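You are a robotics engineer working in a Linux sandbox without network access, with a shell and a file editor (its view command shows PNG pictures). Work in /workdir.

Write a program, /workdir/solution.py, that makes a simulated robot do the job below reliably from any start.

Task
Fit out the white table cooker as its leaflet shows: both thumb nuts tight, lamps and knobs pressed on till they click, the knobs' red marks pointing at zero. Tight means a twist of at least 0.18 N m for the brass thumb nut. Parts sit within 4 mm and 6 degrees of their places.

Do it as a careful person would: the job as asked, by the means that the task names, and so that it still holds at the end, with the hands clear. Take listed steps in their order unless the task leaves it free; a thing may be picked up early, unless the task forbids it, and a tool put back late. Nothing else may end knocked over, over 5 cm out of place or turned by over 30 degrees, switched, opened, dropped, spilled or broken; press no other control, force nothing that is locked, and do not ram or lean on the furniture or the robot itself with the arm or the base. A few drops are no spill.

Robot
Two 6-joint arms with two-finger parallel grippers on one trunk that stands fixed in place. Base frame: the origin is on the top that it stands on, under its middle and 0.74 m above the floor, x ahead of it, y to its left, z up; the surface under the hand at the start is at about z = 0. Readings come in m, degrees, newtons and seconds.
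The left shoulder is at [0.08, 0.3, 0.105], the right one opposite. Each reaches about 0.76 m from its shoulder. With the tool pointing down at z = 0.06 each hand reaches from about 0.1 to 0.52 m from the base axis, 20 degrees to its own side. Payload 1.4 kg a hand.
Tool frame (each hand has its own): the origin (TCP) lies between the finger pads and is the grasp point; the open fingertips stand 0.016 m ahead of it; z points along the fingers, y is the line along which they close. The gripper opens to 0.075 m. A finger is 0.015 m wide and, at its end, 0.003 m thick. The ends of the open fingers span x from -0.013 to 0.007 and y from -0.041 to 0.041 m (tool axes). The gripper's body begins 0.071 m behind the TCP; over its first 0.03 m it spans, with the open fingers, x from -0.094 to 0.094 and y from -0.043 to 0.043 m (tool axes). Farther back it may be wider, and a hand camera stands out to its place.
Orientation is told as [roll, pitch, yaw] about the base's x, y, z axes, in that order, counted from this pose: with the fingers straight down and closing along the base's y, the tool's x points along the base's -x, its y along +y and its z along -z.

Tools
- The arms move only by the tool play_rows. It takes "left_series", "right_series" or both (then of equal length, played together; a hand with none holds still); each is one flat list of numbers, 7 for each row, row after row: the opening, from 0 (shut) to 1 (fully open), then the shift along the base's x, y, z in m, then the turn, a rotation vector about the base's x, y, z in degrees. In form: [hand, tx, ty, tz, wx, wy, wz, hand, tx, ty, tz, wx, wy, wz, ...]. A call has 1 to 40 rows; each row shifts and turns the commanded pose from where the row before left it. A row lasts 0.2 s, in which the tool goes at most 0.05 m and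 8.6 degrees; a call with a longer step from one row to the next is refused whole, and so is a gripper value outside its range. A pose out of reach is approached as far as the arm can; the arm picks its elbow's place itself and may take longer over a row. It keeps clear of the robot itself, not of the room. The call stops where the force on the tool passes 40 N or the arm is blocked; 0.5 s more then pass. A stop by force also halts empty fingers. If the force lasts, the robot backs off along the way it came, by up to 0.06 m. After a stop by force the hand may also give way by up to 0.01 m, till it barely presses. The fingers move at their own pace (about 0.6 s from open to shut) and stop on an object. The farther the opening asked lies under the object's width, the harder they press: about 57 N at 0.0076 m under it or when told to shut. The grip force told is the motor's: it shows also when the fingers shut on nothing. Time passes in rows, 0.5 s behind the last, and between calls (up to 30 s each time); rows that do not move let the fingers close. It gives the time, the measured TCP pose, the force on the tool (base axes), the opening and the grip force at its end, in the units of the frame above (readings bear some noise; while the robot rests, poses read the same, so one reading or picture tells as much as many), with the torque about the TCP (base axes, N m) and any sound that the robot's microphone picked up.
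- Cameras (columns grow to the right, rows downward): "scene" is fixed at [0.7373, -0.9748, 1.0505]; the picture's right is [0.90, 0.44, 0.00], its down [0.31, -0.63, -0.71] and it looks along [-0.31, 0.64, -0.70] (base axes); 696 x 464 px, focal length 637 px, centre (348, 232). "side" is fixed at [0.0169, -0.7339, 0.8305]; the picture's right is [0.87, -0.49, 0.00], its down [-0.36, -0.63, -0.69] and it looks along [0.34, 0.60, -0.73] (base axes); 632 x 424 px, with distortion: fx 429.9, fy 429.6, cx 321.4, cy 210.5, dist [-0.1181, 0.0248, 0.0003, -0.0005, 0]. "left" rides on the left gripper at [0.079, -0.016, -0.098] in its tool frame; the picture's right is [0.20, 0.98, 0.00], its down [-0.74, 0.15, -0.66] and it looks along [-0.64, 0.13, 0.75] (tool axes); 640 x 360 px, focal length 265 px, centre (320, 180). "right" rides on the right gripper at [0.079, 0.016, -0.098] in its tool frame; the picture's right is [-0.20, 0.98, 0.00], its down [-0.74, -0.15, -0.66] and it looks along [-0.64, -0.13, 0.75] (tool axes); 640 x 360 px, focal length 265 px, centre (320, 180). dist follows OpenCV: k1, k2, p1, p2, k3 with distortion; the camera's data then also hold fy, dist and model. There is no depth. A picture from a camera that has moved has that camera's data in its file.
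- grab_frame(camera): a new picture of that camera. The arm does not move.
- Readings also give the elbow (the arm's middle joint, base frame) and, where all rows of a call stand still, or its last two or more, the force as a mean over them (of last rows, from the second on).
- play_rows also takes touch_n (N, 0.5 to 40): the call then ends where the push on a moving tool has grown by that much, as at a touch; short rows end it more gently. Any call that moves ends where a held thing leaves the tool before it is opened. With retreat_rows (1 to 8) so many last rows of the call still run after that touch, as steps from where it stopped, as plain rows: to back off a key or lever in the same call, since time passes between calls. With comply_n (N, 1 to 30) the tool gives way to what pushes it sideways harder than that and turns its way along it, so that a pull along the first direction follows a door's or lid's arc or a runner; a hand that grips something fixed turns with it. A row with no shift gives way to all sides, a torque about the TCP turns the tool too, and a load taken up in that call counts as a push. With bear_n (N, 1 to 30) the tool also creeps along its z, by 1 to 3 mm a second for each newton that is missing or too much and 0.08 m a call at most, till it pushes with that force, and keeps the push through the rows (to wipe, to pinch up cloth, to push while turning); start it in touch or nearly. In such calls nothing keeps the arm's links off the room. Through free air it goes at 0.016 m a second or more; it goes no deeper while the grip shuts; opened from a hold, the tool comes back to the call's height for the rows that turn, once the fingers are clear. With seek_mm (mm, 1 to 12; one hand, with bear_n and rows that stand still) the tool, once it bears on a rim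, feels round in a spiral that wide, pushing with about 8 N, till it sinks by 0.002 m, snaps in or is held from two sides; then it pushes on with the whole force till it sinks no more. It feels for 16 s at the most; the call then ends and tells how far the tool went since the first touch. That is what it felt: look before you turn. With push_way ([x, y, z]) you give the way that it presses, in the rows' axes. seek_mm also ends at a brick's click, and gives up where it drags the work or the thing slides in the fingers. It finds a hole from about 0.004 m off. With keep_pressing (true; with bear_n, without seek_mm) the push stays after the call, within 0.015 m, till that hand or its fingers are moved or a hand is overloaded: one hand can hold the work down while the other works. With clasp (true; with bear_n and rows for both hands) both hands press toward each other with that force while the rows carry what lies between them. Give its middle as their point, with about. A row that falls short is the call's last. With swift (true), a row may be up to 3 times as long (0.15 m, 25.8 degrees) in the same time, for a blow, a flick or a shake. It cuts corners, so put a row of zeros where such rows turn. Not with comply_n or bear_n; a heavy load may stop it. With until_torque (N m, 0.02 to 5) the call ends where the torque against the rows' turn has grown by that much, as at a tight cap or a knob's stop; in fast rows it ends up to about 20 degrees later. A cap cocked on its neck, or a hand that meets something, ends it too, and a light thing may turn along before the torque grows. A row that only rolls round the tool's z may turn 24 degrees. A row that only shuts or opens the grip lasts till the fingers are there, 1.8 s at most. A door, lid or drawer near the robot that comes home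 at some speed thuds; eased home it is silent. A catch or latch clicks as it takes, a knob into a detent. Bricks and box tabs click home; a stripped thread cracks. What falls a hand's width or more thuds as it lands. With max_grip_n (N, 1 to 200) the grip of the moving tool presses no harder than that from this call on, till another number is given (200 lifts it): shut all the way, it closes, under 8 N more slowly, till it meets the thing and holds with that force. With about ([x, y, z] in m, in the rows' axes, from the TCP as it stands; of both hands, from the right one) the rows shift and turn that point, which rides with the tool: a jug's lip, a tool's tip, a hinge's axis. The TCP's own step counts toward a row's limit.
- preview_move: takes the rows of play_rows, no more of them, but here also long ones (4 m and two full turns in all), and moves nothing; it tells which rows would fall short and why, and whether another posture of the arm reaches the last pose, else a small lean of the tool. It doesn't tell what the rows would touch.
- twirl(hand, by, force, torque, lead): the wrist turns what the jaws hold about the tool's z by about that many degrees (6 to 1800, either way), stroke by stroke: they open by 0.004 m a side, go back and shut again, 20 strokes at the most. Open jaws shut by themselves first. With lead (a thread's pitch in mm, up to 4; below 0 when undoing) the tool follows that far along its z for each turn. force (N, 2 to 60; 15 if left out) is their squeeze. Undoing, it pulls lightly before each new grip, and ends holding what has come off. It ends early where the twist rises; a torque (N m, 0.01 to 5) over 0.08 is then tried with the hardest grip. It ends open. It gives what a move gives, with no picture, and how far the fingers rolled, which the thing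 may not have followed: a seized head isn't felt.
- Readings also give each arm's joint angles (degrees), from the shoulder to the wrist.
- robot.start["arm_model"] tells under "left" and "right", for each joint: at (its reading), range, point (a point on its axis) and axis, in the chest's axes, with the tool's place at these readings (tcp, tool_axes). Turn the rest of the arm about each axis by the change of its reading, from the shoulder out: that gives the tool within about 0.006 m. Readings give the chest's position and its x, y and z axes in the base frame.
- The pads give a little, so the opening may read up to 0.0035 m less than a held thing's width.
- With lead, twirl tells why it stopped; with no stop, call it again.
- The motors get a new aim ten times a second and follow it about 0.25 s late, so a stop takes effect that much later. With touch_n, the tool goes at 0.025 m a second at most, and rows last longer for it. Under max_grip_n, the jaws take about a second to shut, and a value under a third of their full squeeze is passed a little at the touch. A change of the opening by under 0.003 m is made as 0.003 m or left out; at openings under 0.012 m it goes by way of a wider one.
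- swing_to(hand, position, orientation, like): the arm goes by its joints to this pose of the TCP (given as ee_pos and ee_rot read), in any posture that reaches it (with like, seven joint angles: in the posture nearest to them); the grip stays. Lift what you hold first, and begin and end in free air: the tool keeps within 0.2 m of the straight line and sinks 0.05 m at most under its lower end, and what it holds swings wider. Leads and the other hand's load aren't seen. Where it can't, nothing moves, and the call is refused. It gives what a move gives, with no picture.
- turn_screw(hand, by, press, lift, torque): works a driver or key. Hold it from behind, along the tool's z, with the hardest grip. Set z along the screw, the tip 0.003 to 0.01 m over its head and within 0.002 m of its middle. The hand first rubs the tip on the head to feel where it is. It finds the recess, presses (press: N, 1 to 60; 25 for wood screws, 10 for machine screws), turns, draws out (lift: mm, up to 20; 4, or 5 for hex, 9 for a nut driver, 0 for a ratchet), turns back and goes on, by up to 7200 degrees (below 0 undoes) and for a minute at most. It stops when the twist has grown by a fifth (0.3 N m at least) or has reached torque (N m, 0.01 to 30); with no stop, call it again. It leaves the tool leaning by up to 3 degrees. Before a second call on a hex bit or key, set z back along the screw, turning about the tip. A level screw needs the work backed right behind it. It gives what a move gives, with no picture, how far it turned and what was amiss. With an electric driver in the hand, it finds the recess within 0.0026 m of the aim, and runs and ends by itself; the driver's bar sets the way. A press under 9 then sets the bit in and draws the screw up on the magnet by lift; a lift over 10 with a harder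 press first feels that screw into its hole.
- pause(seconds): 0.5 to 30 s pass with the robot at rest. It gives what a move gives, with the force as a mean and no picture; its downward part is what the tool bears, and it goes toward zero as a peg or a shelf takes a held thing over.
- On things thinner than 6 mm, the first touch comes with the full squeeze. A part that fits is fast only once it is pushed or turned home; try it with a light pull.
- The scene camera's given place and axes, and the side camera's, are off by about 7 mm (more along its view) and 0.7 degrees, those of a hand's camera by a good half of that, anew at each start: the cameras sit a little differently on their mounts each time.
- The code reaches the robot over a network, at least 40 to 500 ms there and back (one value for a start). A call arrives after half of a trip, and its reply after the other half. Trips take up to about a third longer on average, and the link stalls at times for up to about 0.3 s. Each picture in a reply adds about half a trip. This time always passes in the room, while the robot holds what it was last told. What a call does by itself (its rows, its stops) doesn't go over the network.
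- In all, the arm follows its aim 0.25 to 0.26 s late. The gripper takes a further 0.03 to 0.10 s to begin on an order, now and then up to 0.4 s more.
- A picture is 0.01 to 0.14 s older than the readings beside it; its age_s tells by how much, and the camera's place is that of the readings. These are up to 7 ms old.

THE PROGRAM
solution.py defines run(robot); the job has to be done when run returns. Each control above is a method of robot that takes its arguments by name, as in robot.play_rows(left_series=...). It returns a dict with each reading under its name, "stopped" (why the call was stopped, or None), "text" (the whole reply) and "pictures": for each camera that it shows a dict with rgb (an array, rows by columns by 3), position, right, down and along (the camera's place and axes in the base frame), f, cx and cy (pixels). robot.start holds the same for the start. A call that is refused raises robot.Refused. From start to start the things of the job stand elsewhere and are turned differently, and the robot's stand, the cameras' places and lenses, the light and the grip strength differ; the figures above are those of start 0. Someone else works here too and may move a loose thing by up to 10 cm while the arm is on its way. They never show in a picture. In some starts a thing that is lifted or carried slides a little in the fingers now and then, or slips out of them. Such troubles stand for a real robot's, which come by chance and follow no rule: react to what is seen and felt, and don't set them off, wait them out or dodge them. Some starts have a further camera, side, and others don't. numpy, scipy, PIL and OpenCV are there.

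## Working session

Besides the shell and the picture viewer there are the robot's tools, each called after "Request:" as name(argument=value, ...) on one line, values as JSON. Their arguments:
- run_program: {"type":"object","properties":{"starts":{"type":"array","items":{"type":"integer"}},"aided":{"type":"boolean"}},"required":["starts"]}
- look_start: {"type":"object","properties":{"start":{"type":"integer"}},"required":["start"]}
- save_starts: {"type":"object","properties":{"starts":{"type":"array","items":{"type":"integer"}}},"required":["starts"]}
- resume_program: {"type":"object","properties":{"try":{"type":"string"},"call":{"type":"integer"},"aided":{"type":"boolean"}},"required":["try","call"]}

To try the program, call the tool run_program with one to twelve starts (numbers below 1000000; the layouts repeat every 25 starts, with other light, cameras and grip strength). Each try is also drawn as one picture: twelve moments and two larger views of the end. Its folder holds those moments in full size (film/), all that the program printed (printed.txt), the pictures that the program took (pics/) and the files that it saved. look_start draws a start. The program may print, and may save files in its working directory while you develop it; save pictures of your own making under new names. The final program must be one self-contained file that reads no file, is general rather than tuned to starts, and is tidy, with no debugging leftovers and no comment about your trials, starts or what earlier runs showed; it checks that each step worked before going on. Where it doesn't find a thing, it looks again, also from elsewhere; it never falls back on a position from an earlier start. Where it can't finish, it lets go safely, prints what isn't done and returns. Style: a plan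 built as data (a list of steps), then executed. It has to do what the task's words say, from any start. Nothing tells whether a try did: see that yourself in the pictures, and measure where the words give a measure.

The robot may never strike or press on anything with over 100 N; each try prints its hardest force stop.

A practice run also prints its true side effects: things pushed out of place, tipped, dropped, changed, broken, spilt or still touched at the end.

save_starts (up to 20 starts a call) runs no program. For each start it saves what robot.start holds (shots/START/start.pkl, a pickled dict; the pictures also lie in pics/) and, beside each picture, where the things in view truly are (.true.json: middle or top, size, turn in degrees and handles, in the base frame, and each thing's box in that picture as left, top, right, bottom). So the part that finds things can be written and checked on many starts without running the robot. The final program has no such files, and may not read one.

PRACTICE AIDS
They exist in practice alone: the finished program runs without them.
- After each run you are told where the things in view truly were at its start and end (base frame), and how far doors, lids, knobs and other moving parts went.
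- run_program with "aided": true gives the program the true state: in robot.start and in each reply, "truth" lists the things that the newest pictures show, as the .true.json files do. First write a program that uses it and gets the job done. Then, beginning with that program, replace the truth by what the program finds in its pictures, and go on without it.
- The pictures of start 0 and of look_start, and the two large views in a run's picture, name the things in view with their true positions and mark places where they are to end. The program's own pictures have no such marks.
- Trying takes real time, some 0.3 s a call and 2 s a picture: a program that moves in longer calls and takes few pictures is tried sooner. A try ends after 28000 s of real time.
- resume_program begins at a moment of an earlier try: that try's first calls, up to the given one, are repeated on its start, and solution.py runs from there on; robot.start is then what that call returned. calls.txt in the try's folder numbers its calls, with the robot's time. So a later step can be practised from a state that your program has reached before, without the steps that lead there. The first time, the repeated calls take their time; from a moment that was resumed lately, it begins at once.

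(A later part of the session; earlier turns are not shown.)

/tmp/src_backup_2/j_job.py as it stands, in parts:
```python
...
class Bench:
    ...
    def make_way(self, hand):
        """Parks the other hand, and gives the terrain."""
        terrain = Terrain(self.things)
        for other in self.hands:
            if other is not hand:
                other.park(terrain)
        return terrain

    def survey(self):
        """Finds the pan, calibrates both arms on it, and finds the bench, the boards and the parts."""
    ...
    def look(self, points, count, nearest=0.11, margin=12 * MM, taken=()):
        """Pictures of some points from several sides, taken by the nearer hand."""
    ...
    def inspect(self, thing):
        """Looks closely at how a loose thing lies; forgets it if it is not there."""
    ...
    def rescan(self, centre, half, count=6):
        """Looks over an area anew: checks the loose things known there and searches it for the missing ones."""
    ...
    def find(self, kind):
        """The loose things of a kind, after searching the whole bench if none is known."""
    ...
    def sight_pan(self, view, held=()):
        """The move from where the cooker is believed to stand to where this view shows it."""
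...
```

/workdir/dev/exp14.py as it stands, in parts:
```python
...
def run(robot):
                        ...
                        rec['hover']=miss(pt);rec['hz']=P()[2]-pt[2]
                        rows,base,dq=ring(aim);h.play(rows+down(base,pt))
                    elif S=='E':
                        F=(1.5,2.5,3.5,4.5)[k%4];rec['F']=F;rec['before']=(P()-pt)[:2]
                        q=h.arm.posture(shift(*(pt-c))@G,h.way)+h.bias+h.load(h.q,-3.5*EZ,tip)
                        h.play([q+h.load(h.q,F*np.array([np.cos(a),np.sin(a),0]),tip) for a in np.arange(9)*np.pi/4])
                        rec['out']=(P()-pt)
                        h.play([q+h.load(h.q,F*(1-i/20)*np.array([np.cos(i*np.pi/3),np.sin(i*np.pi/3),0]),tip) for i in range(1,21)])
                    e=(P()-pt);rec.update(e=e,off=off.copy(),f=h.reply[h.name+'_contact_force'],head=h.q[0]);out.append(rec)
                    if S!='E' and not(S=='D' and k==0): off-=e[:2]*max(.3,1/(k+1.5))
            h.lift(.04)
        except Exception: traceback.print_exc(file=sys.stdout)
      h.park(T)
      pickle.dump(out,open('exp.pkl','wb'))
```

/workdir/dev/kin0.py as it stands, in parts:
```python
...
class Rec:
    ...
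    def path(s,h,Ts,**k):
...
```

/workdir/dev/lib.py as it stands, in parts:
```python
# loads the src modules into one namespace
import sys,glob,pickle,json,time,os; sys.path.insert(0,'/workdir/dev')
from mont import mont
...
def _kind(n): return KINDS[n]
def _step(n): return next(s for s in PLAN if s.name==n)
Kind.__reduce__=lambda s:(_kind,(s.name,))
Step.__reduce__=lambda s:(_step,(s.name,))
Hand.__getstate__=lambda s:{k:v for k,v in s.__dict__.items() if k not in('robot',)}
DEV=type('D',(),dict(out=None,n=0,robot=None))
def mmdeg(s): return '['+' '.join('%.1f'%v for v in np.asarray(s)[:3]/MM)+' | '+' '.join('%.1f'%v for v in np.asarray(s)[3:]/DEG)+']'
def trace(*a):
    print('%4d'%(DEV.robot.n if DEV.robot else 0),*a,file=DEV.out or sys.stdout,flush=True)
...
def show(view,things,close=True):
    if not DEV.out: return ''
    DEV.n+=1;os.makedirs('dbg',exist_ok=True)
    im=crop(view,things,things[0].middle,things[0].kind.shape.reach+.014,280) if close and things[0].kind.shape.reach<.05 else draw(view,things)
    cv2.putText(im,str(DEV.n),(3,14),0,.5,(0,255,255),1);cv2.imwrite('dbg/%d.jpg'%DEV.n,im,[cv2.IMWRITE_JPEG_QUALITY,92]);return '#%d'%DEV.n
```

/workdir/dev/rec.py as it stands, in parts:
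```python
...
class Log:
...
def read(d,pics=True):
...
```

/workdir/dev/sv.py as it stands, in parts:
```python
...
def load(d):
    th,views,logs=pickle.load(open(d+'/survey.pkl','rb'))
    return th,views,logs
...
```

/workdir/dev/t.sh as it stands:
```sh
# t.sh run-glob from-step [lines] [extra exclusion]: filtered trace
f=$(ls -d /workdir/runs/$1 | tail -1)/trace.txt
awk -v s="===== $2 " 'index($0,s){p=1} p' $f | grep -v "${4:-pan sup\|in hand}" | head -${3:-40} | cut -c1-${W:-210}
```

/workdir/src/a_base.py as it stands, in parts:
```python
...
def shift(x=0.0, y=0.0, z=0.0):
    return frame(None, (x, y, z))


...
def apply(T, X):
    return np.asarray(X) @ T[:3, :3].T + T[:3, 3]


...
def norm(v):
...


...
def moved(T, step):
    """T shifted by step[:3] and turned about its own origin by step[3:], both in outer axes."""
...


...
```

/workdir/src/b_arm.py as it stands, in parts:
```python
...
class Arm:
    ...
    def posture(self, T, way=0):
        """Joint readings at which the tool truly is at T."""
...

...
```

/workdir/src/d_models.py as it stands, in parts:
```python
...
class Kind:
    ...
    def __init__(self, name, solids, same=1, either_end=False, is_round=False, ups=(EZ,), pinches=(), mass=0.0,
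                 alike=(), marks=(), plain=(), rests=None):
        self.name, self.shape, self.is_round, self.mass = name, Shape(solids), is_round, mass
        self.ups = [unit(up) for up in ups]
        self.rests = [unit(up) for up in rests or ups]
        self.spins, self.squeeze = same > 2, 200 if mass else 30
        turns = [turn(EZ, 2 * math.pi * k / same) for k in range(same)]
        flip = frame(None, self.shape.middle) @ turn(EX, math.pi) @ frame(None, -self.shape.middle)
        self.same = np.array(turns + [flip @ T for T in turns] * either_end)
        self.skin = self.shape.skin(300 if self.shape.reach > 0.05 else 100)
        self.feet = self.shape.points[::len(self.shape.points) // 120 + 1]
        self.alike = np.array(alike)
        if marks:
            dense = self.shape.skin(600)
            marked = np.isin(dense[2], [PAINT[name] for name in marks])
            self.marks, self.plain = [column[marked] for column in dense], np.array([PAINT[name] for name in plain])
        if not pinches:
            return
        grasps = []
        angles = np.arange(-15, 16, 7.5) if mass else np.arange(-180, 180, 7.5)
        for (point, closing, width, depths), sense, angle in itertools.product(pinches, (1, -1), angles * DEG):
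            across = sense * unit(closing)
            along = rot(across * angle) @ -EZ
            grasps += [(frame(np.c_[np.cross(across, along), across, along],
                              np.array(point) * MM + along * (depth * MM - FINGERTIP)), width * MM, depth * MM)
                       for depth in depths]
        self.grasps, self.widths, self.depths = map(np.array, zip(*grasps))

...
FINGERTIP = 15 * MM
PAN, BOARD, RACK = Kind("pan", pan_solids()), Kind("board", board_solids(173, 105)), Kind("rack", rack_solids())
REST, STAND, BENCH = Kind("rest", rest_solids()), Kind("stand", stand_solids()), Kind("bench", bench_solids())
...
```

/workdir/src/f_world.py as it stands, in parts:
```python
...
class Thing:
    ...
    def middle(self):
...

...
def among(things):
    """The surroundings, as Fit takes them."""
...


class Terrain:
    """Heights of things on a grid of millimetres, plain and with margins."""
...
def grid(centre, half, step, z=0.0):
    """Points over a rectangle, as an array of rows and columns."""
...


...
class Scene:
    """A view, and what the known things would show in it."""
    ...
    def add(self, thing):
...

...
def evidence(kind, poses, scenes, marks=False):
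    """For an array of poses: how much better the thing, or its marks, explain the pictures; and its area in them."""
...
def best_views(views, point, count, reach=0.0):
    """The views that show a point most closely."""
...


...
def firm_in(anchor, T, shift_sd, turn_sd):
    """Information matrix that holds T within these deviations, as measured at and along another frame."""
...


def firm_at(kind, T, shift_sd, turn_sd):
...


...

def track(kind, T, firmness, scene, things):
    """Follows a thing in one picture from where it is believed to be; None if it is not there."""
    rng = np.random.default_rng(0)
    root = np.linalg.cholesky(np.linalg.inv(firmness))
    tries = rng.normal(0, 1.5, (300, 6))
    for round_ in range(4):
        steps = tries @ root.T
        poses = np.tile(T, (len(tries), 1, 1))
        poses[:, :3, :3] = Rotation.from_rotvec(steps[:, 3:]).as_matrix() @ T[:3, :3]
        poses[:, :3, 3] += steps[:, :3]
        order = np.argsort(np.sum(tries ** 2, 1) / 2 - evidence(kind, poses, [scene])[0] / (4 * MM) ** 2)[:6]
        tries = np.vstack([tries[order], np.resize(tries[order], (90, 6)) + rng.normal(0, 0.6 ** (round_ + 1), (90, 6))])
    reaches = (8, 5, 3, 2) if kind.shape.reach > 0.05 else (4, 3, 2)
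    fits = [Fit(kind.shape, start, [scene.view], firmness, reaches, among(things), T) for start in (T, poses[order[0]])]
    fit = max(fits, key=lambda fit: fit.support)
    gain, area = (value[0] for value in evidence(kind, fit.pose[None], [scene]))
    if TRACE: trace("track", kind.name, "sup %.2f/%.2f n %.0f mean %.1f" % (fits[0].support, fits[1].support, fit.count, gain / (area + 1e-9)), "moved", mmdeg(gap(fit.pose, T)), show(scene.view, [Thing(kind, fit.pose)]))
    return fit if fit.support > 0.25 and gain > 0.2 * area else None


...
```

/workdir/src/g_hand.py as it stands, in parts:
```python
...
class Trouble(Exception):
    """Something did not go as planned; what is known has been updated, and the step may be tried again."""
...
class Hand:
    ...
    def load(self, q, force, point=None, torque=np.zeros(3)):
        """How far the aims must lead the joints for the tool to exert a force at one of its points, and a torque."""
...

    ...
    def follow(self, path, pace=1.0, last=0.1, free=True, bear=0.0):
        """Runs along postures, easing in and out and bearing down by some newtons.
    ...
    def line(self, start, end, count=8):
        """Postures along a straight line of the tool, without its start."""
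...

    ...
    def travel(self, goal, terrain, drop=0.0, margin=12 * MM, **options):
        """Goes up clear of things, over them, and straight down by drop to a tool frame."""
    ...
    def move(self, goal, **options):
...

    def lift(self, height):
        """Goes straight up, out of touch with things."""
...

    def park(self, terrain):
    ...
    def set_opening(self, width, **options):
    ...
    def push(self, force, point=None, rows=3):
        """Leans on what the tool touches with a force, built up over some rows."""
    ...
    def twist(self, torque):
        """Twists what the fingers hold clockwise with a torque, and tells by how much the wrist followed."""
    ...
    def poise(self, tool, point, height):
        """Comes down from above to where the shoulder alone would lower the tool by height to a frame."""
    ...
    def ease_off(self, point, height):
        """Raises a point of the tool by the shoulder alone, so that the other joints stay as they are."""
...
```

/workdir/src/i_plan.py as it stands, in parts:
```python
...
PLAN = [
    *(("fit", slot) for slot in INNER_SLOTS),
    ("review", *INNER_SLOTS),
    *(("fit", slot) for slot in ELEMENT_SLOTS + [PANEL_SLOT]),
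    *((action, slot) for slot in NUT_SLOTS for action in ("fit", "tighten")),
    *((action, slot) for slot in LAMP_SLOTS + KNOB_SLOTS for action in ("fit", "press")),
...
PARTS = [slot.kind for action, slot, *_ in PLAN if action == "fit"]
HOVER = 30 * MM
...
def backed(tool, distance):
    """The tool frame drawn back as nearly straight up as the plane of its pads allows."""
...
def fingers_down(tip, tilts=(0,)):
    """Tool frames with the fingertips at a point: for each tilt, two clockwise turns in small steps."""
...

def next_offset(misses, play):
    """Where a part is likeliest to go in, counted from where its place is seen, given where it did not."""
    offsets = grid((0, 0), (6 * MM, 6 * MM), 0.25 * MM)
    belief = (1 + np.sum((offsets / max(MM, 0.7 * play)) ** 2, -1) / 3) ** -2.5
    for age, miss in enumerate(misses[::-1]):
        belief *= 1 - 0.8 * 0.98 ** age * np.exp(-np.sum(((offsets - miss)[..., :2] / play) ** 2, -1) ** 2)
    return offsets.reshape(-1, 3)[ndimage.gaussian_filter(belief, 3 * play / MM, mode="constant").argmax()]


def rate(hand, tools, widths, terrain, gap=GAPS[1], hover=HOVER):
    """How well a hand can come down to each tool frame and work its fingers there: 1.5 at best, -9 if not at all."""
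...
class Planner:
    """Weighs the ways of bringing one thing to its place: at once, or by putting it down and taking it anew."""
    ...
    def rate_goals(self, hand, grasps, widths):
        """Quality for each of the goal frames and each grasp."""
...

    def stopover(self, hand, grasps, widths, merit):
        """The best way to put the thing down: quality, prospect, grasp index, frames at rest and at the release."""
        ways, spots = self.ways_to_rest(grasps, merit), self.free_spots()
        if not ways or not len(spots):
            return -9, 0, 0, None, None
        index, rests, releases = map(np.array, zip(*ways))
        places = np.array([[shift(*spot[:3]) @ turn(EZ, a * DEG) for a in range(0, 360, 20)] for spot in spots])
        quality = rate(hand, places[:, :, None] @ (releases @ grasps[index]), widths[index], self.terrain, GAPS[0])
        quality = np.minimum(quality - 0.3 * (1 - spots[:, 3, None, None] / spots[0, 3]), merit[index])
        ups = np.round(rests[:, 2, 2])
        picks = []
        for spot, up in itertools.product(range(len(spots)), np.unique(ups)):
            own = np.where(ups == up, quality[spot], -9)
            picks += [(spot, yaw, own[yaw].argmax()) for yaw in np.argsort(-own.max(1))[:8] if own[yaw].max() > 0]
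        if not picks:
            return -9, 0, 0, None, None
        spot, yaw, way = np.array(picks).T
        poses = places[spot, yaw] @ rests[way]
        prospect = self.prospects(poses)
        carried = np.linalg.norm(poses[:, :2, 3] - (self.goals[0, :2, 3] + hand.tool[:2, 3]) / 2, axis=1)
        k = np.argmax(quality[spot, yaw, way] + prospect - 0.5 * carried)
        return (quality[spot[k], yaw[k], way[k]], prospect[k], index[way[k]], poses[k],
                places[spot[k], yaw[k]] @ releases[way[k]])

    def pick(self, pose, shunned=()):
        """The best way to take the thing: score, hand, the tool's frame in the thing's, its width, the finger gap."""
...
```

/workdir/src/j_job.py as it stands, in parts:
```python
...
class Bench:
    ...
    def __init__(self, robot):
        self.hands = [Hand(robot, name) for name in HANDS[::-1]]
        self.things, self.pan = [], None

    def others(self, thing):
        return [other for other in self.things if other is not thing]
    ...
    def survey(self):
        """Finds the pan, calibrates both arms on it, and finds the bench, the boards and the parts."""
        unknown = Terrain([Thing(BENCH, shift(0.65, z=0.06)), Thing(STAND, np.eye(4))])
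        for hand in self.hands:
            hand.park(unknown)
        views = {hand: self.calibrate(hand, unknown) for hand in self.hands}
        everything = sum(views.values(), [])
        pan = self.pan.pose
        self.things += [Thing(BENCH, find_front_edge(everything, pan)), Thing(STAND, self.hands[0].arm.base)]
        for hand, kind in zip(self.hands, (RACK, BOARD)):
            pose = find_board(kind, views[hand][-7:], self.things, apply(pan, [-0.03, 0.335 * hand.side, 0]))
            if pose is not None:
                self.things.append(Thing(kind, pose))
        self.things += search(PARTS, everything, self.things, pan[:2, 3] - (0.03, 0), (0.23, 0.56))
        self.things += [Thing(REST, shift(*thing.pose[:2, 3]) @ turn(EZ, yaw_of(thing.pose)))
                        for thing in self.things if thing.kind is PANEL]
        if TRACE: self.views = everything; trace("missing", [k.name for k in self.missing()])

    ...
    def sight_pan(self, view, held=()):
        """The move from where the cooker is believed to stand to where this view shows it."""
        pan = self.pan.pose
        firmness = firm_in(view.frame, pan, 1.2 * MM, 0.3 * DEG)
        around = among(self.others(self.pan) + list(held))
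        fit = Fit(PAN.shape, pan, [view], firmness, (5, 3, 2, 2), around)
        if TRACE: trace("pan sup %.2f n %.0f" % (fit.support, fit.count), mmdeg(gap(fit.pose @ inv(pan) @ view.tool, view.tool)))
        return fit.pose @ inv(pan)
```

```bash
cd /workdir; cat > src/k_job.py <<'E'


# ------------------------------------------------------------------------------------------------
# Taking things up and putting them down
# ------------------------------------------------------------------------------------------------

class Handler(Bench):

    def holder(self):
        return next((hand for hand in self.hands if hand.held), None)

    def recover(self):
        """After a trouble: frees fingers that grip a fitted part, and feels whether a carried one is still there."""
        for hand in self.hands:
            if hand.held:
                hand.set_opening(0, max_grip_n=hand.held.kind.squeeze)
                if hand.width < 3 * MM:
                    thing, hand.held = hand.held, None
                    print(f"the {thing.kind.name} has slipped out of the {hand.name} hand")
                    self.rescan(hand.tool[:2, 3], (0.13, 0.13))
            elif hand.opening == 0 and hand.width > 4 * MM:
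                self.let_go(hand, hand.width)

    def fetch(self, slot, goal):
        """Takes up a part for a slot, first of all one that lies in the pan. Gives the hand that holds it."""
        def effort(thing):
            in_pan = np.all(np.abs(apply(inv(self.pan.pose), thing.middle)[:2]) < (0.14, 0.2))
            in_the_way = norm(thing.middle[:2] - goal[:2, 3]) < 2.5 * thing.kind.shape.reach
            return (norm(thing.middle - goal[:3, 3]) + (abs(thing.pose[2, 2]) < 0.99) + len(thing.failed_grasps)
                    - 1.5 * in_pan - 3 * (in_pan and in_the_way))

        thing = min(self.find(slot.kind), key=effort)
        if not thing.sure and abs(thing.pose[2, 2]) < 0.999:
            self.inspect(thing)
        planner = Planner(self.hands, slot, goal, Terrain(self.others(thing)))
        score, hand, grasp, width, play = planner.pick(thing.pose, thing.failed_grasps)
        if score < -2:
            thing.failed_grasps.append(np.eye(4))
            self.inspect(thing)
            raise Trouble(f"there is no room to take the {thing.kind.name}")
        terrain = self.make_way(hand)
        hand.opening = min((width + 2 * play) / hand.FULL_WIDTH, 1.0)
        hand.travel(backed(thing.pose @ grasp, HOVER), terrain, 15 * MM)
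        self.refresh(hand, thing)
        self.grip(hand, thing, grasp, width)
        return hand

    def refresh(self, hand, thing):
        """Takes a picture of a loose thing under the hand, and corrects its place by it."""
        others = self.others(thing)
        scene = Scene(hand.view(), others)
        firmness = firm_at(thing.kind, thing.pose, [3 * MM, 3 * MM, 0.3 * MM], [0.3 * DEG, 0.3 * DEG, 6 * DEG])
        fit = track(thing.kind, thing.pose, firmness, scene, others)
        if not fit or marks_belie(thing.kind, fit.pose, scene):
            self.inspect(thing)
            raise Trouble(f"the {thing.kind.name} lay otherwise than it had seemed")
        thing.pose = fit.pose

    def grip(self, hand, thing, grasp, width):
        """Comes down round a thing, shuts the fingers and lifts it."""
        tool = thing.pose @ grasp
        thing.failed_grasps.append(tool)
        thing.sure = False
        for attempt in range(3):
            near = backed(tool, 22 * MM)
            hand.follow([*hand.line(hand.tool, near, 2), *hand.line(near, tool)])
            if TRACE: trace("grip off", mmdeg(gap(inv(tool) @ hand.tool, np.eye(4))))
            if np.all(np.abs((inv(tool) @ hand.tool)[:3, 3]) < np.array([2, 2.5, 2]) * MM):
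                break
            hand.move(backed(hand.tool, HOVER), free=False)
        else:
            raise Trouble(f"the fingers do not get down round the {thing.kind.name}")
        hand.set_opening(0, max_grip_n=thing.kind.squeeze)
        if TRACE: trace("width %.1f of %.1f force %.0f" % (hand.width / MM, width / MM, hand.reply[hand.name + "_grip_force"]), mmdeg(gap(inv(tool) @ hand.tool, np.eye(4))))
        if not -5 * MM < hand.width - width < 3 * MM:
            self.let_go(hand, max(width, hand.width))
            self.inspect(thing)
            raise Trouble(f"the fingers did not shut on the {thing.kind.name} as they should")
        off = gap(inv(tool) @ hand.tool, np.eye(4)) * [1, 0, 1, 0, 1, thing.kind.is_round]
        hand.held, hand.held_width = thing, hand.width
        hand.in_hand = hand.as_gripped = inv(grasp @ moved(np.eye(4), off))
        self.things.remove(thing)
        thing.failed_grasps.pop()
        hand.lift(HOVER)
        self.see_held(hand, hand.view())

    def see_held(self, hand, view):
        """Learns from a picture how the hand holds its part. Tells whether it was to be seen."""
        kind, scene = hand.held.kind, Scene(view, self.things)
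        pose = view.tool @ hand.as_gripped
        for looseness in (1, 3, 6):
            firmness = firm_in(view.tool, pose, np.array([1.5 * looseness, 0.4, looseness]) * MM,
                               np.array([1.5, 4 * looseness, 5 if kind.is_round else 1.5]) * DEG)
            fit = track(kind, pose, firmness, scene, self.things)
            if fit:
                hand.in_hand = inv(view.tool) @ fit.pose
                if TRACE: trace("in hand", looseness, mmdeg(gap(hand.in_hand, hand.as_gripped)))
                if looseness > 1:
                    hand.as_gripped = hand.in_hand
                return True
        return False

    def let_go(self, hand, width):
        """Opens the fingers just enough and draws them away."""
        if hand.held:
            hand.held.pose = hand.tool @ hand.in_hand
            self.things.append(hand.held)
        hand.held = None
        hand.set_opening(width + 7 * MM)
        hand.move(backed(hand.tool, HOVER), last=0.25, free=False)

    def put_down(self, hand, planner):
        """Puts the part down where it can be taken in a better way, or else back where it was."""
        thing, grasp = hand.held, inv(hand.in_hand)
        quality, _, _, rest, release = planner.stopover(hand, grasp[None], np.array([hand.width]), np.ones(1))
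        if TRACE: trace("stopover", quality, rest is not None and rest[:3, 3])
        if rest is None:
            rest = release = thing.pose
        hand.travel(shift(z=15 * MM) @ release @ grasp, self.make_way(hand), 15 * MM)
        hand.move(shift(z=-2.5 * MM) @ release @ grasp, free=False)
        self.let_go(hand, hand.width)
        thing.pose, thing.sure = rest, True
        self.refresh(hand, thing)


# ------------------------------------------------------------------------------------------------
# The job
# ------------------------------------------------------------------------------------------------

class Job(Handler):
    TRIES, DABS = 12, 32
    CLUTCH_GRIP, TIGHT_TORQUE = 13, 0.33

    def __init__(self, robot):
        super().__init__(robot)
        self.done = set()

    def execute(self, plan):
        """Works on the first step that is not done, until all are or one has failed too often."""
        tries = collections.Counter()
        while self.open_steps(plan) and tries[self.open_steps(plan)[0]] < self.TRIES:
            step = action, *slots = self.open_steps(plan)[0]
            tries[step] += 1
            if TRACE: self.checkpoint(step, tries[step])
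            try:
                self.recover()
                getattr(self, action)(*slots)
                self.done.add(step)
            except (Trouble, ValueError, IndexError) as trouble:
                print(f"{describe(step)}: {trouble}")
                if TRACE: trace("TROUBLE", trouble, "" if isinstance(trouble, Trouble) else traceback.format_exc())

    def open_steps(self, plan):
        return [step for step in plan if step not in self.done]

    def leave(self):
        """Puts down what is still held and takes both hands clear."""
        for _ in range(3):
            try:
                self.recover()
                hand = self.holder()
                if hand:
                    slot = next(slot for _, slot, *_ in PLAN if slot.kind is hand.held.kind)
                    self.put_down(hand, self.planner(slot))
                for hand in self.hands:
                    hand.park(Terrain(self.things))
                return
            except Trouble as trouble:
                print(trouble)

    def part_in(self, slot):
        return next((thing for thing in self.things if slot and thing.slot is slot), None)

    def undo(self, slot, reason):
        """Counts a part as loose again, and its steps as not done."""
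        thing = self.part_in(slot)
        thing.slot, thing.sure = None, False
        self.done = {step for step in self.done if slot not in step}
        self.inspect(thing)
        raise Trouble(f"the {slot.name} {reason}")

    def goal(self, slot):
        """A part's place, shifted along with the part that it goes on."""
        goal, host = self.pan.pose @ slot.place, self.part_in(slot.host)
        if host:
            goal[:2, 3] = (host.pose @ inv(slot.host.place) @ slot.place)[:2, 3]
        return goal

    def planner(self, slot):
        return Planner(self.hands, slot, self.goal(slot), Terrain(self.things))

    def fit(self, slot):
        """Brings a part to its place, by way of the bench if it has to be held otherwise."""
        for stopovers in range(4):
            hand = self.holder() or self.fetch(slot, self.goal(slot))
            planner = self.planner(slot)
            quality = planner.rate_goals(hand, inv(hand.in_hand)[None], hand.width)[:, 0]
            if TRACE: trace("goal quality", quality.max().round(2))
            if quality.max() > planner.enough - 0.4 * stopovers and abs(hand.width - hand.held_width) < 3 * MM:
                break
            self.put_down(hand, planner)
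        else:
            raise Trouble("the part cannot be held as its place needs")
        thing, (early, same) = hand.held, planner.endings[quality.argmax()]
        thing.pose, hand.in_hand, hand.as_gripped = (T @ inv(same) for T in (thing.pose, hand.in_hand, hand.as_gripped))
        above = shift(z=slot.engage + 20 * MM) @ self.goal(slot)
        hand.travel(above @ inv(hand.in_hand), self.make_way(hand), 15 * MM)
        if not self.feel_in(hand, slot, early):
            thing.failed_grasps.append(thing.pose @ inv(hand.in_hand))
            self.put_down(hand, planner)
            self.inspect(thing)
            self.rescan(above[:2, 3], (0.08, 0.08), 3)
            raise Trouble("the part does not go into its place")
        self.let_go(hand, hand.width)
        thing.slot = slot
        self.confirm(slot, [hand.view()])

    def aim(self, hand, slot):
        """Takes a picture of the held part over its place, and gives the frame that the part is to reach."""
        view = hand.view()
        seen = self.sight_pan(view, [Thing(hand.held.kind, view.tool @ hand.in_hand)])
        self.see_held(hand, view)
        return seen @ self.goal(slot)

    def feel_in(self, hand, slot, early):
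        """Dabs the held part at its place, here and there, until it goes in. Tells whether it did."""
        kind, goal = hand.held.kind, self.aim(hand, slot)
        landings, drift, depth = [], np.zeros(3), slot.engage - early
        for count in range(self.DABS):
            tip, mouth = hand.in_hand[:3, 3], shift(z=slot.engage) @ goal
            offset = next_offset([apply(tool, tip) - mouth[:3, 3] for tool in landings], slot.play)
            tool = shift(*offset - drift) @ mouth @ inv(hand.in_hand)
            away = apply(hand.tool, tip) - apply(tool, tip)
            if count == 0 or norm(away[:2]) > 4 * MM or away[2] < -3 * MM:
                hand.poise(tool, tip, 6 * MM)
            else:
                hand.ease_off(tip, 6 * MM - away[2])
            if TRACE: hover = apply(hand.tool, tip) - mouth[:3, 3]
            hand.dab(tool, tip, min(8 * MM, depth + 3 * MM), not kind.is_round or not kind.spins)
            landings.append(hand.tool)
            landed = apply(hand.tool, tip) - mouth[:3, 3]
            if TRACE: trace("dab", count, "hover", (hover / MM).round(1), "aim", offset[:2] / MM, "landed", (landed / MM).round(1), (gap(hand.tool, tool)[3:] / DEG).round(1), hand.reply[hand.name + "_contact_force"])
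            drift[:2] += (landed - offset)[:2].clip(-1.5 * MM, 1.5 * MM) * max(0.3, 1 / (count + 1.5))
            passed = landed[2] < -3 * MM
            if passed:
                hand.move(shift(*landed[:2], early - 2.5 * MM) @ goal @ inv(hand.in_hand), free=False)
            if passed or count % (2 if kind.mass else 6) == 0:
                goal = self.aim(hand, slot)
                high = (apply(hand.tool @ hand.in_hand, kind.feet) - apply(goal, kind.feet))[:, 2].max()
                if TRACE: trace("seen", mmdeg(gap(hand.tool @ hand.in_hand, goal)), "high %.1f early %.0f" % (high / MM, early / MM), "IN" * bool(high < early + depth / 2))
                if high < early + depth / 2:
                    return True
        return False

    def sits(self, slot, view, sunk):
        """Whether a view shows a part in its slot; if so, its pose is taken from it."""
        thing, seen = self.part_in(slot), self.sight_pan(view)
        others, goal = self.others(thing), seen @ shift(z=-sunk) @ self.goal(slot)
        spread = np.array([0.8, 0.8, 2] if slot.travel else [3, 3, 0.2]) * MM
        scene = Scene(view, others)
        fit = track(thing.kind, goal, firm_at(thing.kind, goal, spread, [0.3 * DEG, 0.3 * DEG, 4 * DEG]), scene, others)
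        if TRACE: trace("CHECK", slot.name, fit and mmdeg(gap(fit.pose, goal)))
        if not fit or marks_belie(thing.kind, fit.pose, scene):
            return False
        off = gap(fit.pose, goal)
        if norm(off[:2]) > 3 * MM or abs(off[2]) > 4 * MM or abs(off[5]) > 5 * DEG and not thing.kind.spins:
            return False
        thing.pose = inv(seen) @ fit.pose
        return True

    def confirm(self, slot, views, sunk=0.0):
        """Makes sure that a part sits in its slot, from these views or else from closer ones."""
        if not any(self.sits(slot, view, sunk) for view in views):
            points = apply(self.goal(slot), slot.kind.feet[::12] * [1, 1, 0] + slot.kind.height * EZ)
            if not any(self.sits(slot, view, sunk) for view in self.look(points, 2, max(0.11, slot.kind.shape.reach))):
                self.undo(slot, "does not sit in its place")

    def review(self, *slots):
        """Looks the fitted parts over once more."""
        for on_the_left in (False, True):
            own = [slot for slot in slots if (slot.place[1, 3] > 0) == on_the_left]
            views = self.look(np.array([apply(self.goal(slot), slot.kind.height * EZ) for slot in own]), 3, 0.14)
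            for slot in own:
                self.confirm(slot, best_views(views, self.goal(slot)[:3, 3], 3, slot.kind.shape.reach), slot.travel)

    def press(self, slot):
        """Presses a part home with the shut fingertips, harder and harder until it snaps in."""
        thing = self.part_in(slot)
        tools, terrain = fingers_down(apply(thing.pose, slot.kind.height * EZ), (0, -15, 15)), Terrain(self.others(thing))
        quality = np.array([rate(hand, shift(z=-4 * MM) @ tools, 0, terrain, 0)
                            - 2 * np.linalg.norm(hand.arm.posture(tools)[:, 1:2], axis=1) * 0.2 for hand in self.hands])
        side, k = np.unravel_index(np.nanargmax(quality), quality.shape)
        hand = self.hands[side]
        for attempt in range(2):
            hand.opening, snaps = 0.0, hand.snaps
            hand.travel(shift(z=20 * MM) @ tools[k], self.make_way(hand), 10 * MM)
            tool = self.sight_pan(hand.view()) @ tools[k]
            hand.move(shift(z=-2 * MM) @ tool, free=False)
            for force in (8, 13, 17, 21, 24, 27):
                hand.push(-force * EZ, FINGERTIP * EZ)
                if TRACE: trace("push", force, mmdeg(gap(hand.tool, tool)), hand.reply[hand.name + "_contact_force"])
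                if hand.snaps > snaps:
                    break
            hand.push(-EZ, FINGERTIP * EZ)
            hand.lift(HOVER)
            self.confirm(slot, [hand.view()], slot.travel * (hand.snaps > snaps))
            if hand.snaps > snaps:
                return
        self.undo(slot, "does not snap in")

    def tighten(self, slot):
        """Runs a nut down with a grip so light that it slips once the nut is seated, then twists it tight."""
        nut, seat = self.part_in(slot), shift(z=-slot.travel) @ self.goal(slot)
        tools, width = fingers_down(seat[:3, 3] + 6 * MM * EZ), nut.kind.widths[0]
        runs = [longest_run(rate(hand, tools, width, Terrain(self.others(nut)), 7 * MM) > 0) for hand in self.hands]
        hand, run = max(zip(self.hands, runs), key=lambda choice: len(choice[1]))
        hand.opening = (width + 14 * MM) / hand.FULL_WIDTH
        hand.travel(shift(z=HOVER) @ tools[run[0]], self.make_way(hand), 10 * MM)
        tools = self.sight_pan(hand.view()) @ tools[run]
        hand.move(tools[0])
        stroke = hand.arm.posture(tools, hand.way)
        if TRACE: trace("stroke", hand.name, (stroke[[0, -1], 5] / DEG).round())
        for count in range(int(3600 * DEG / np.ptp(stroke[:, 5])) + 1):
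            hand.set_opening(0, max_grip_n=self.CLUTCH_GRIP)
            if abs(hand.width - width) > 4 * MM:
                self.let_go(hand, width)
                self.undo(slot, "is not between the fingers")
            hand.follow(stroke, 1.25, free=False, bear=2)
            seated = hand.torque > 0.12
            if TRACE: trace("stroke", count, "torque %.2f" % hand.torque, hand.reply[hand.name + "_moment"], "grip", hand.reply[hand.name + "_grip_force"], mmdeg(gap(hand.tool, tools[-1])))
            hand.set_opening(width + 14 * MM)
            hand.follow(stroke[::-1], 1.25)
            if seated:
                break
        hand.set_opening(0, max_grip_n=200)
        gains = collections.deque(maxlen=3)
        while hand.q[5] < stroke[-1, 5] and (len(gains) < 3 or sum(gains) > 0.6 * DEG):
            gains.append(hand.twist(self.TIGHT_TORQUE))
            if TRACE: trace("twist %.2f" % (gains[-1] / DEG), "torque %.2f" % hand.torque, hand.reply[hand.name + "_moment"])
        hand.play([hand.idle])
        self.let_go(hand, width + 7 * MM)
        if sum(gains) > 0.6 * DEG:
            raise Trouble("the nut still turns")
        self.confirm(slot, [hand.view()], slot.travel)


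def describe(step):
    action, *slots = step
    return f"{action} {slots[0].name if len(slots) == 1 else 'the fitted parts'}"


def run(robot):
    job = Job(robot)
    for _ in range(3):
        try:
            job.survey()
            break
        except Trouble as trouble:
            print(trouble)
    else:
        print("not done: the bench could not be surveyed, so nothing is fitted")
        return
    job.execute(PLAN)
    job.leave()
    for step in job.open_steps(PLAN):
        print("not done:", describe(step))
E
python3 - <<'E'
def sub(path, old, new, count=1):
    s=open(path).read()
    assert s.count(old)>=1, (path, old)
    open(path,'w').write(s.replace(old,new,count))
sub('/workdir/src/i_plan.py','''def next_offset(''','''def longest_run(flags):
    """The indices of the longest unbroken row of true flags."""
    labels = ndimage.label(flags)[0]
    return np.flatnonzero(labels == np.bincount(labels, flags).argmax()) if flags.any() else []


def next_offset(''')
sub('/workdir/src/d_models.py','''        self.alike = np.array(alike)
''','''        self.alike, self.height = np.array(alike), self.shape.corners[:, 2].max()
''')
sub('/workdir/src/f_world.py','''def track(kind,''','''def marks_belie(kind, T, scene):
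    """Whether a thing's marks plainly show that it is turned otherwise than its outline lets it seem."""
    if not len(kind.alike):
        return False
    gain, area = evidence(kind, T @ np.vstack([np.eye(4)[None], kind.alike]), [scene], marks=True)
    if TRACE: trace("marks", kind.name, "own %.0f/%.0f best %.0f/%.0f" % (gain[0] * 1e6, area[0] * 1e6, gain.max() * 1e6, area[gain.argmax()] * 1e6))
    return gain.max() > 3 * area[gain.argmax()] and gain[0] < min(0, gain.max() - (8 * MM) ** 2)


def track(kind,''')
sub('/workdir/src/j_job.py','''        around = among(self.others(self.pan) + list(held))
        fit = Fit(PAN.shape, pan, [view], firmness, (5, 3, 2, 2), around)
''','''        around = among(self.others(self.pan) + list(held))
        fit = Fit(PAN.shape, pan, [view], firmness, (5, 3, 2, 2), around)
        if fit.support < 0.45 and fit.count > 60:
            firmness = firm_at(PAN, pan, [15 * MM, 15 * MM, MM], [0.3 * DEG, 0.3 * DEG, 3 * DEG])
            starts = [shift(*spot) @ pan for spot in grid((0, 0), (8 * MM, 8 * MM), 7.9 * MM).reshape(-1, 3)]
            wider = max((Fit(PAN.shape, start, [view], firmness, (12, 8, 5, 3, 2), around, pan) for start in starts),
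                        key=lambda fit: fit.support)
            if TRACE: trace("PAN WIDER sup %.2f -> %.2f" % (fit.support, wider.support), mmdeg(gap(wider.pose, pan)), show(view, [Thing(PAN, wider.pose)]))
            fit = wider if wider.support > max(fit.support + 0.15, 0.5) else fit
''')
sub('/workdir/src/j_job.py','''        unknown = Terrain([Thing(BENCH, shift(0.65, z=0.06)), Thing(STAND, np.eye(4))])
''','''        self.things, self.pan = [], None
        unknown = Terrain([Thing(BENCH, shift(0.65, z=0.06)), Thing(STAND, np.eye(4))])
''')
sub('/workdir/dev/lib.py','''def _step(n): return next(s for s in PLAN if s.name==n)''','''SLOTS={s[1].name:s[1] for s in PLAN}
def _step(n): return SLOTS[n]''')
sub('/workdir/dev/lib.py','Step.__reduce__','Slot.__reduce__')
sub('/workdir/dev/lib.py','import sys,glob,','import traceback,sys,glob,')
E
cat > dev/drive.py <<'E'
# development driver: runs the job with tracing and checkpoints. cfg in dev/cfg.json:
# {"resume": "runs/x/ck_N.pkl", "steps": {start: [plan indices]}, "until": n, "cap": sim seconds}
from lib import *
import lib,traceback
from rec import Log
class Cap(BaseException): pass
def run(robot):
    cfg=json.load(open('/workdir/dev/cfg.json'));lib.TRACE=True;robot=Log(robot);DEV.robot=robot;DEV.out=open('trace.txt','w');t0=time.time()
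    now=lambda: max(h.reply['t'] for h in job.hands)
    def checkpoint(job,step,n):
        i=PLAN.index(step)
        if n==1: pickle.dump((job,robot.n),open('ck_%02d.pkl'%i,'wb'))
        trace('=====',i,describe(step),'try',n,'t %.0f real %.0f'%(now(),time.time()-t0))
        if now()>cfg.get('cap',1e9) or os.path.exists('/workdir/dev/STOP'): raise Cap
    Job.checkpoint=checkpoint
    start=os.getcwd().split('start')[-1]
    plan=[PLAN[i] for i in cfg.get('steps',{}).get(start,range(cfg.get('until',len(PLAN))))]
    try:
        if cfg.get('resume'):
            job,robot.n=pickle.load(open('/workdir/'+cfg['resume'],'rb'))
            for h in job.hands: h.robot=robot
        else:
            job=Job(robot);job.survey()
            pickle.dump(([(th.kind.name,th.pose) for th in job.things if th.kind not in PARTS+[REST]],job.views,[]),open('survey.pkl','wb'));del job.views
        try: job.execute(plan)
        except Cap: print('CAPPED')
        pickle.dump((job,robot.n),open('ck_end.pkl','wb'))
        if cfg.get('extra'): exec(open('/workdir/'+cfg['extra']).read(),{**lib.__dict__,'job':job,'robot':robot})
        job.leave()
        print('open',[PLAN.index(s) for s in job.open_steps(plan)])
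    except Exception: traceback.print_exc(file=sys.stdout)
    trace('===== end')
    print('calls',robot.n,'sim %.0f real %.0f cpu %.0f'%(now(),time.time()-t0,time.process_time()))
E
cat > solution.py <<'E'
import sys
sys.path.insert(0,'/workdir/dev')
from drive import run
E
export OMP_NUM_THREADS=1; python3 - <<'E'
import sys; sys.path.insert(0,'dev')
from lib import *
for i,s in enumerate(PLAN): print(i,describe(s),end='; ')
print([k.name for k in PARTS])
m=[]
for k in range(32):
    o=next_offset(m,1*MM); m.append(o+np.random.randn(3)*.6*MM); print((o[:2]/MM),end='')
E
```

```text
0 fit spring 1; 1 fit spring 2; 2 fit spring 3; 3 fit spring 4; 4 fit spring 5; 5 fit spring 6; 6 fit capacitor; 7 fit terminal block; 8 fit right regulator; 9 fit left regulator; 10 review the fitted parts; 11 fit right element; 12 fit left element; 13 fit control panel; 14 fit right thumb nut; 15 tighten right thumb nut; 16 fit left thumb nut; 17 tighten left thumb nut; 18 fit orange lamp; 19 press orange lamp; 20 fit red lamp; 21 press red lamp; 22 fit right knob; 23 press right knob; 24 fit left knob; 25 press left knob; 26 review the fitted parts; ['support spring', 'support spring', 'support spring', 'support spring', 'support spring', 'support spring', 'capacitor', 'terminal block', 'energy regulator', 'energy regulator', 'element', 'element', 'control panel', 'thumb nut', 'thumb nut', 'orange lamp', 'red lamp', 'knob', 'knob']
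[0. 0.][-0.25  0.  ][-0.25  0.25][-0.25  0.5 ][-0.75  0.5 ][-1.25  0.  ][-1.5  -0.25][ 1.25 -0.75][-1.25 -0.25][-1.25  0.5 ][ 0.5  -0.75][0.   1.75][1.5  0.25][-1.   -0.25][ 0. -2.][-1.  -1.5][ 1.25 -0.5 ][-1.    1.75][-0.75 -2.  ][-1.25  1.  ][1.25 1.5 ][ 0.5  -1.75][ 2.25 -0.5 ][0.5  0.25][-1.75  1.75][-0.75 -2.5 ][0.75 2.  ][1.25 0.25][-1.75  0.75][0.5  1.25][ 1.5 -2. ][0.25 0.75]
```

```bash
cd /workdir; python3 - <<'E'
import json
s=open('src/k_job.py').read()
s=s.replace('''        quality = np.array([rate(hand, shift(z=-4 * MM) @ tools, 0, terrain, 0)
                            - 2 * np.linalg.norm(hand.arm.posture(tools)[:, 1:2], axis=1) * 0.2 for hand in self.hands])
''','''        quality = np.array([rate(hand, shift(z=-4 * MM) @ tools, 0, terrain, 0) - 0.4 * hand.arm.posture(tools)[:, 1]
                            for hand in self.hands])
''')
open('src/k_job.py','w').write(s)
json.dump({"cap":800,"steps":{"76":[8,9,13,14,15,22,23],"81":[13,14,15,16,17,18,19],"82":[8,9,13,22,23,24,25],"83":[13,18,19,20,21,16,17],"86":[0,1,2,3,4,5,6,7,10],"87":[6,7,8,9,12,11]}},open('dev/cfg.json','w'))
s=open('src/k_job.py').read()
E
sed -i 's/"86": \[0, 1, 2, 3, 4, 5, 6, 7, 10\]/"86": [0, 1, 2, 3, 4, 5, 12]/' dev/cfg.json; cat dev/cfg.json
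```

```text
{"cap": 800, "steps": {"76": [8, 9, 13, 14, 15, 22, 23], "81": [13, 14, 15, 16, 17, 18, 19], "82": [8, 9, 13, 22, 23, 24, 25], "83": [13, 18, 19, 20, 21, 16, 17], "86": [0, 1, 2, 3, 4, 5, 12], "87": [6, 7, 8, 9, 12, 11]}}
```

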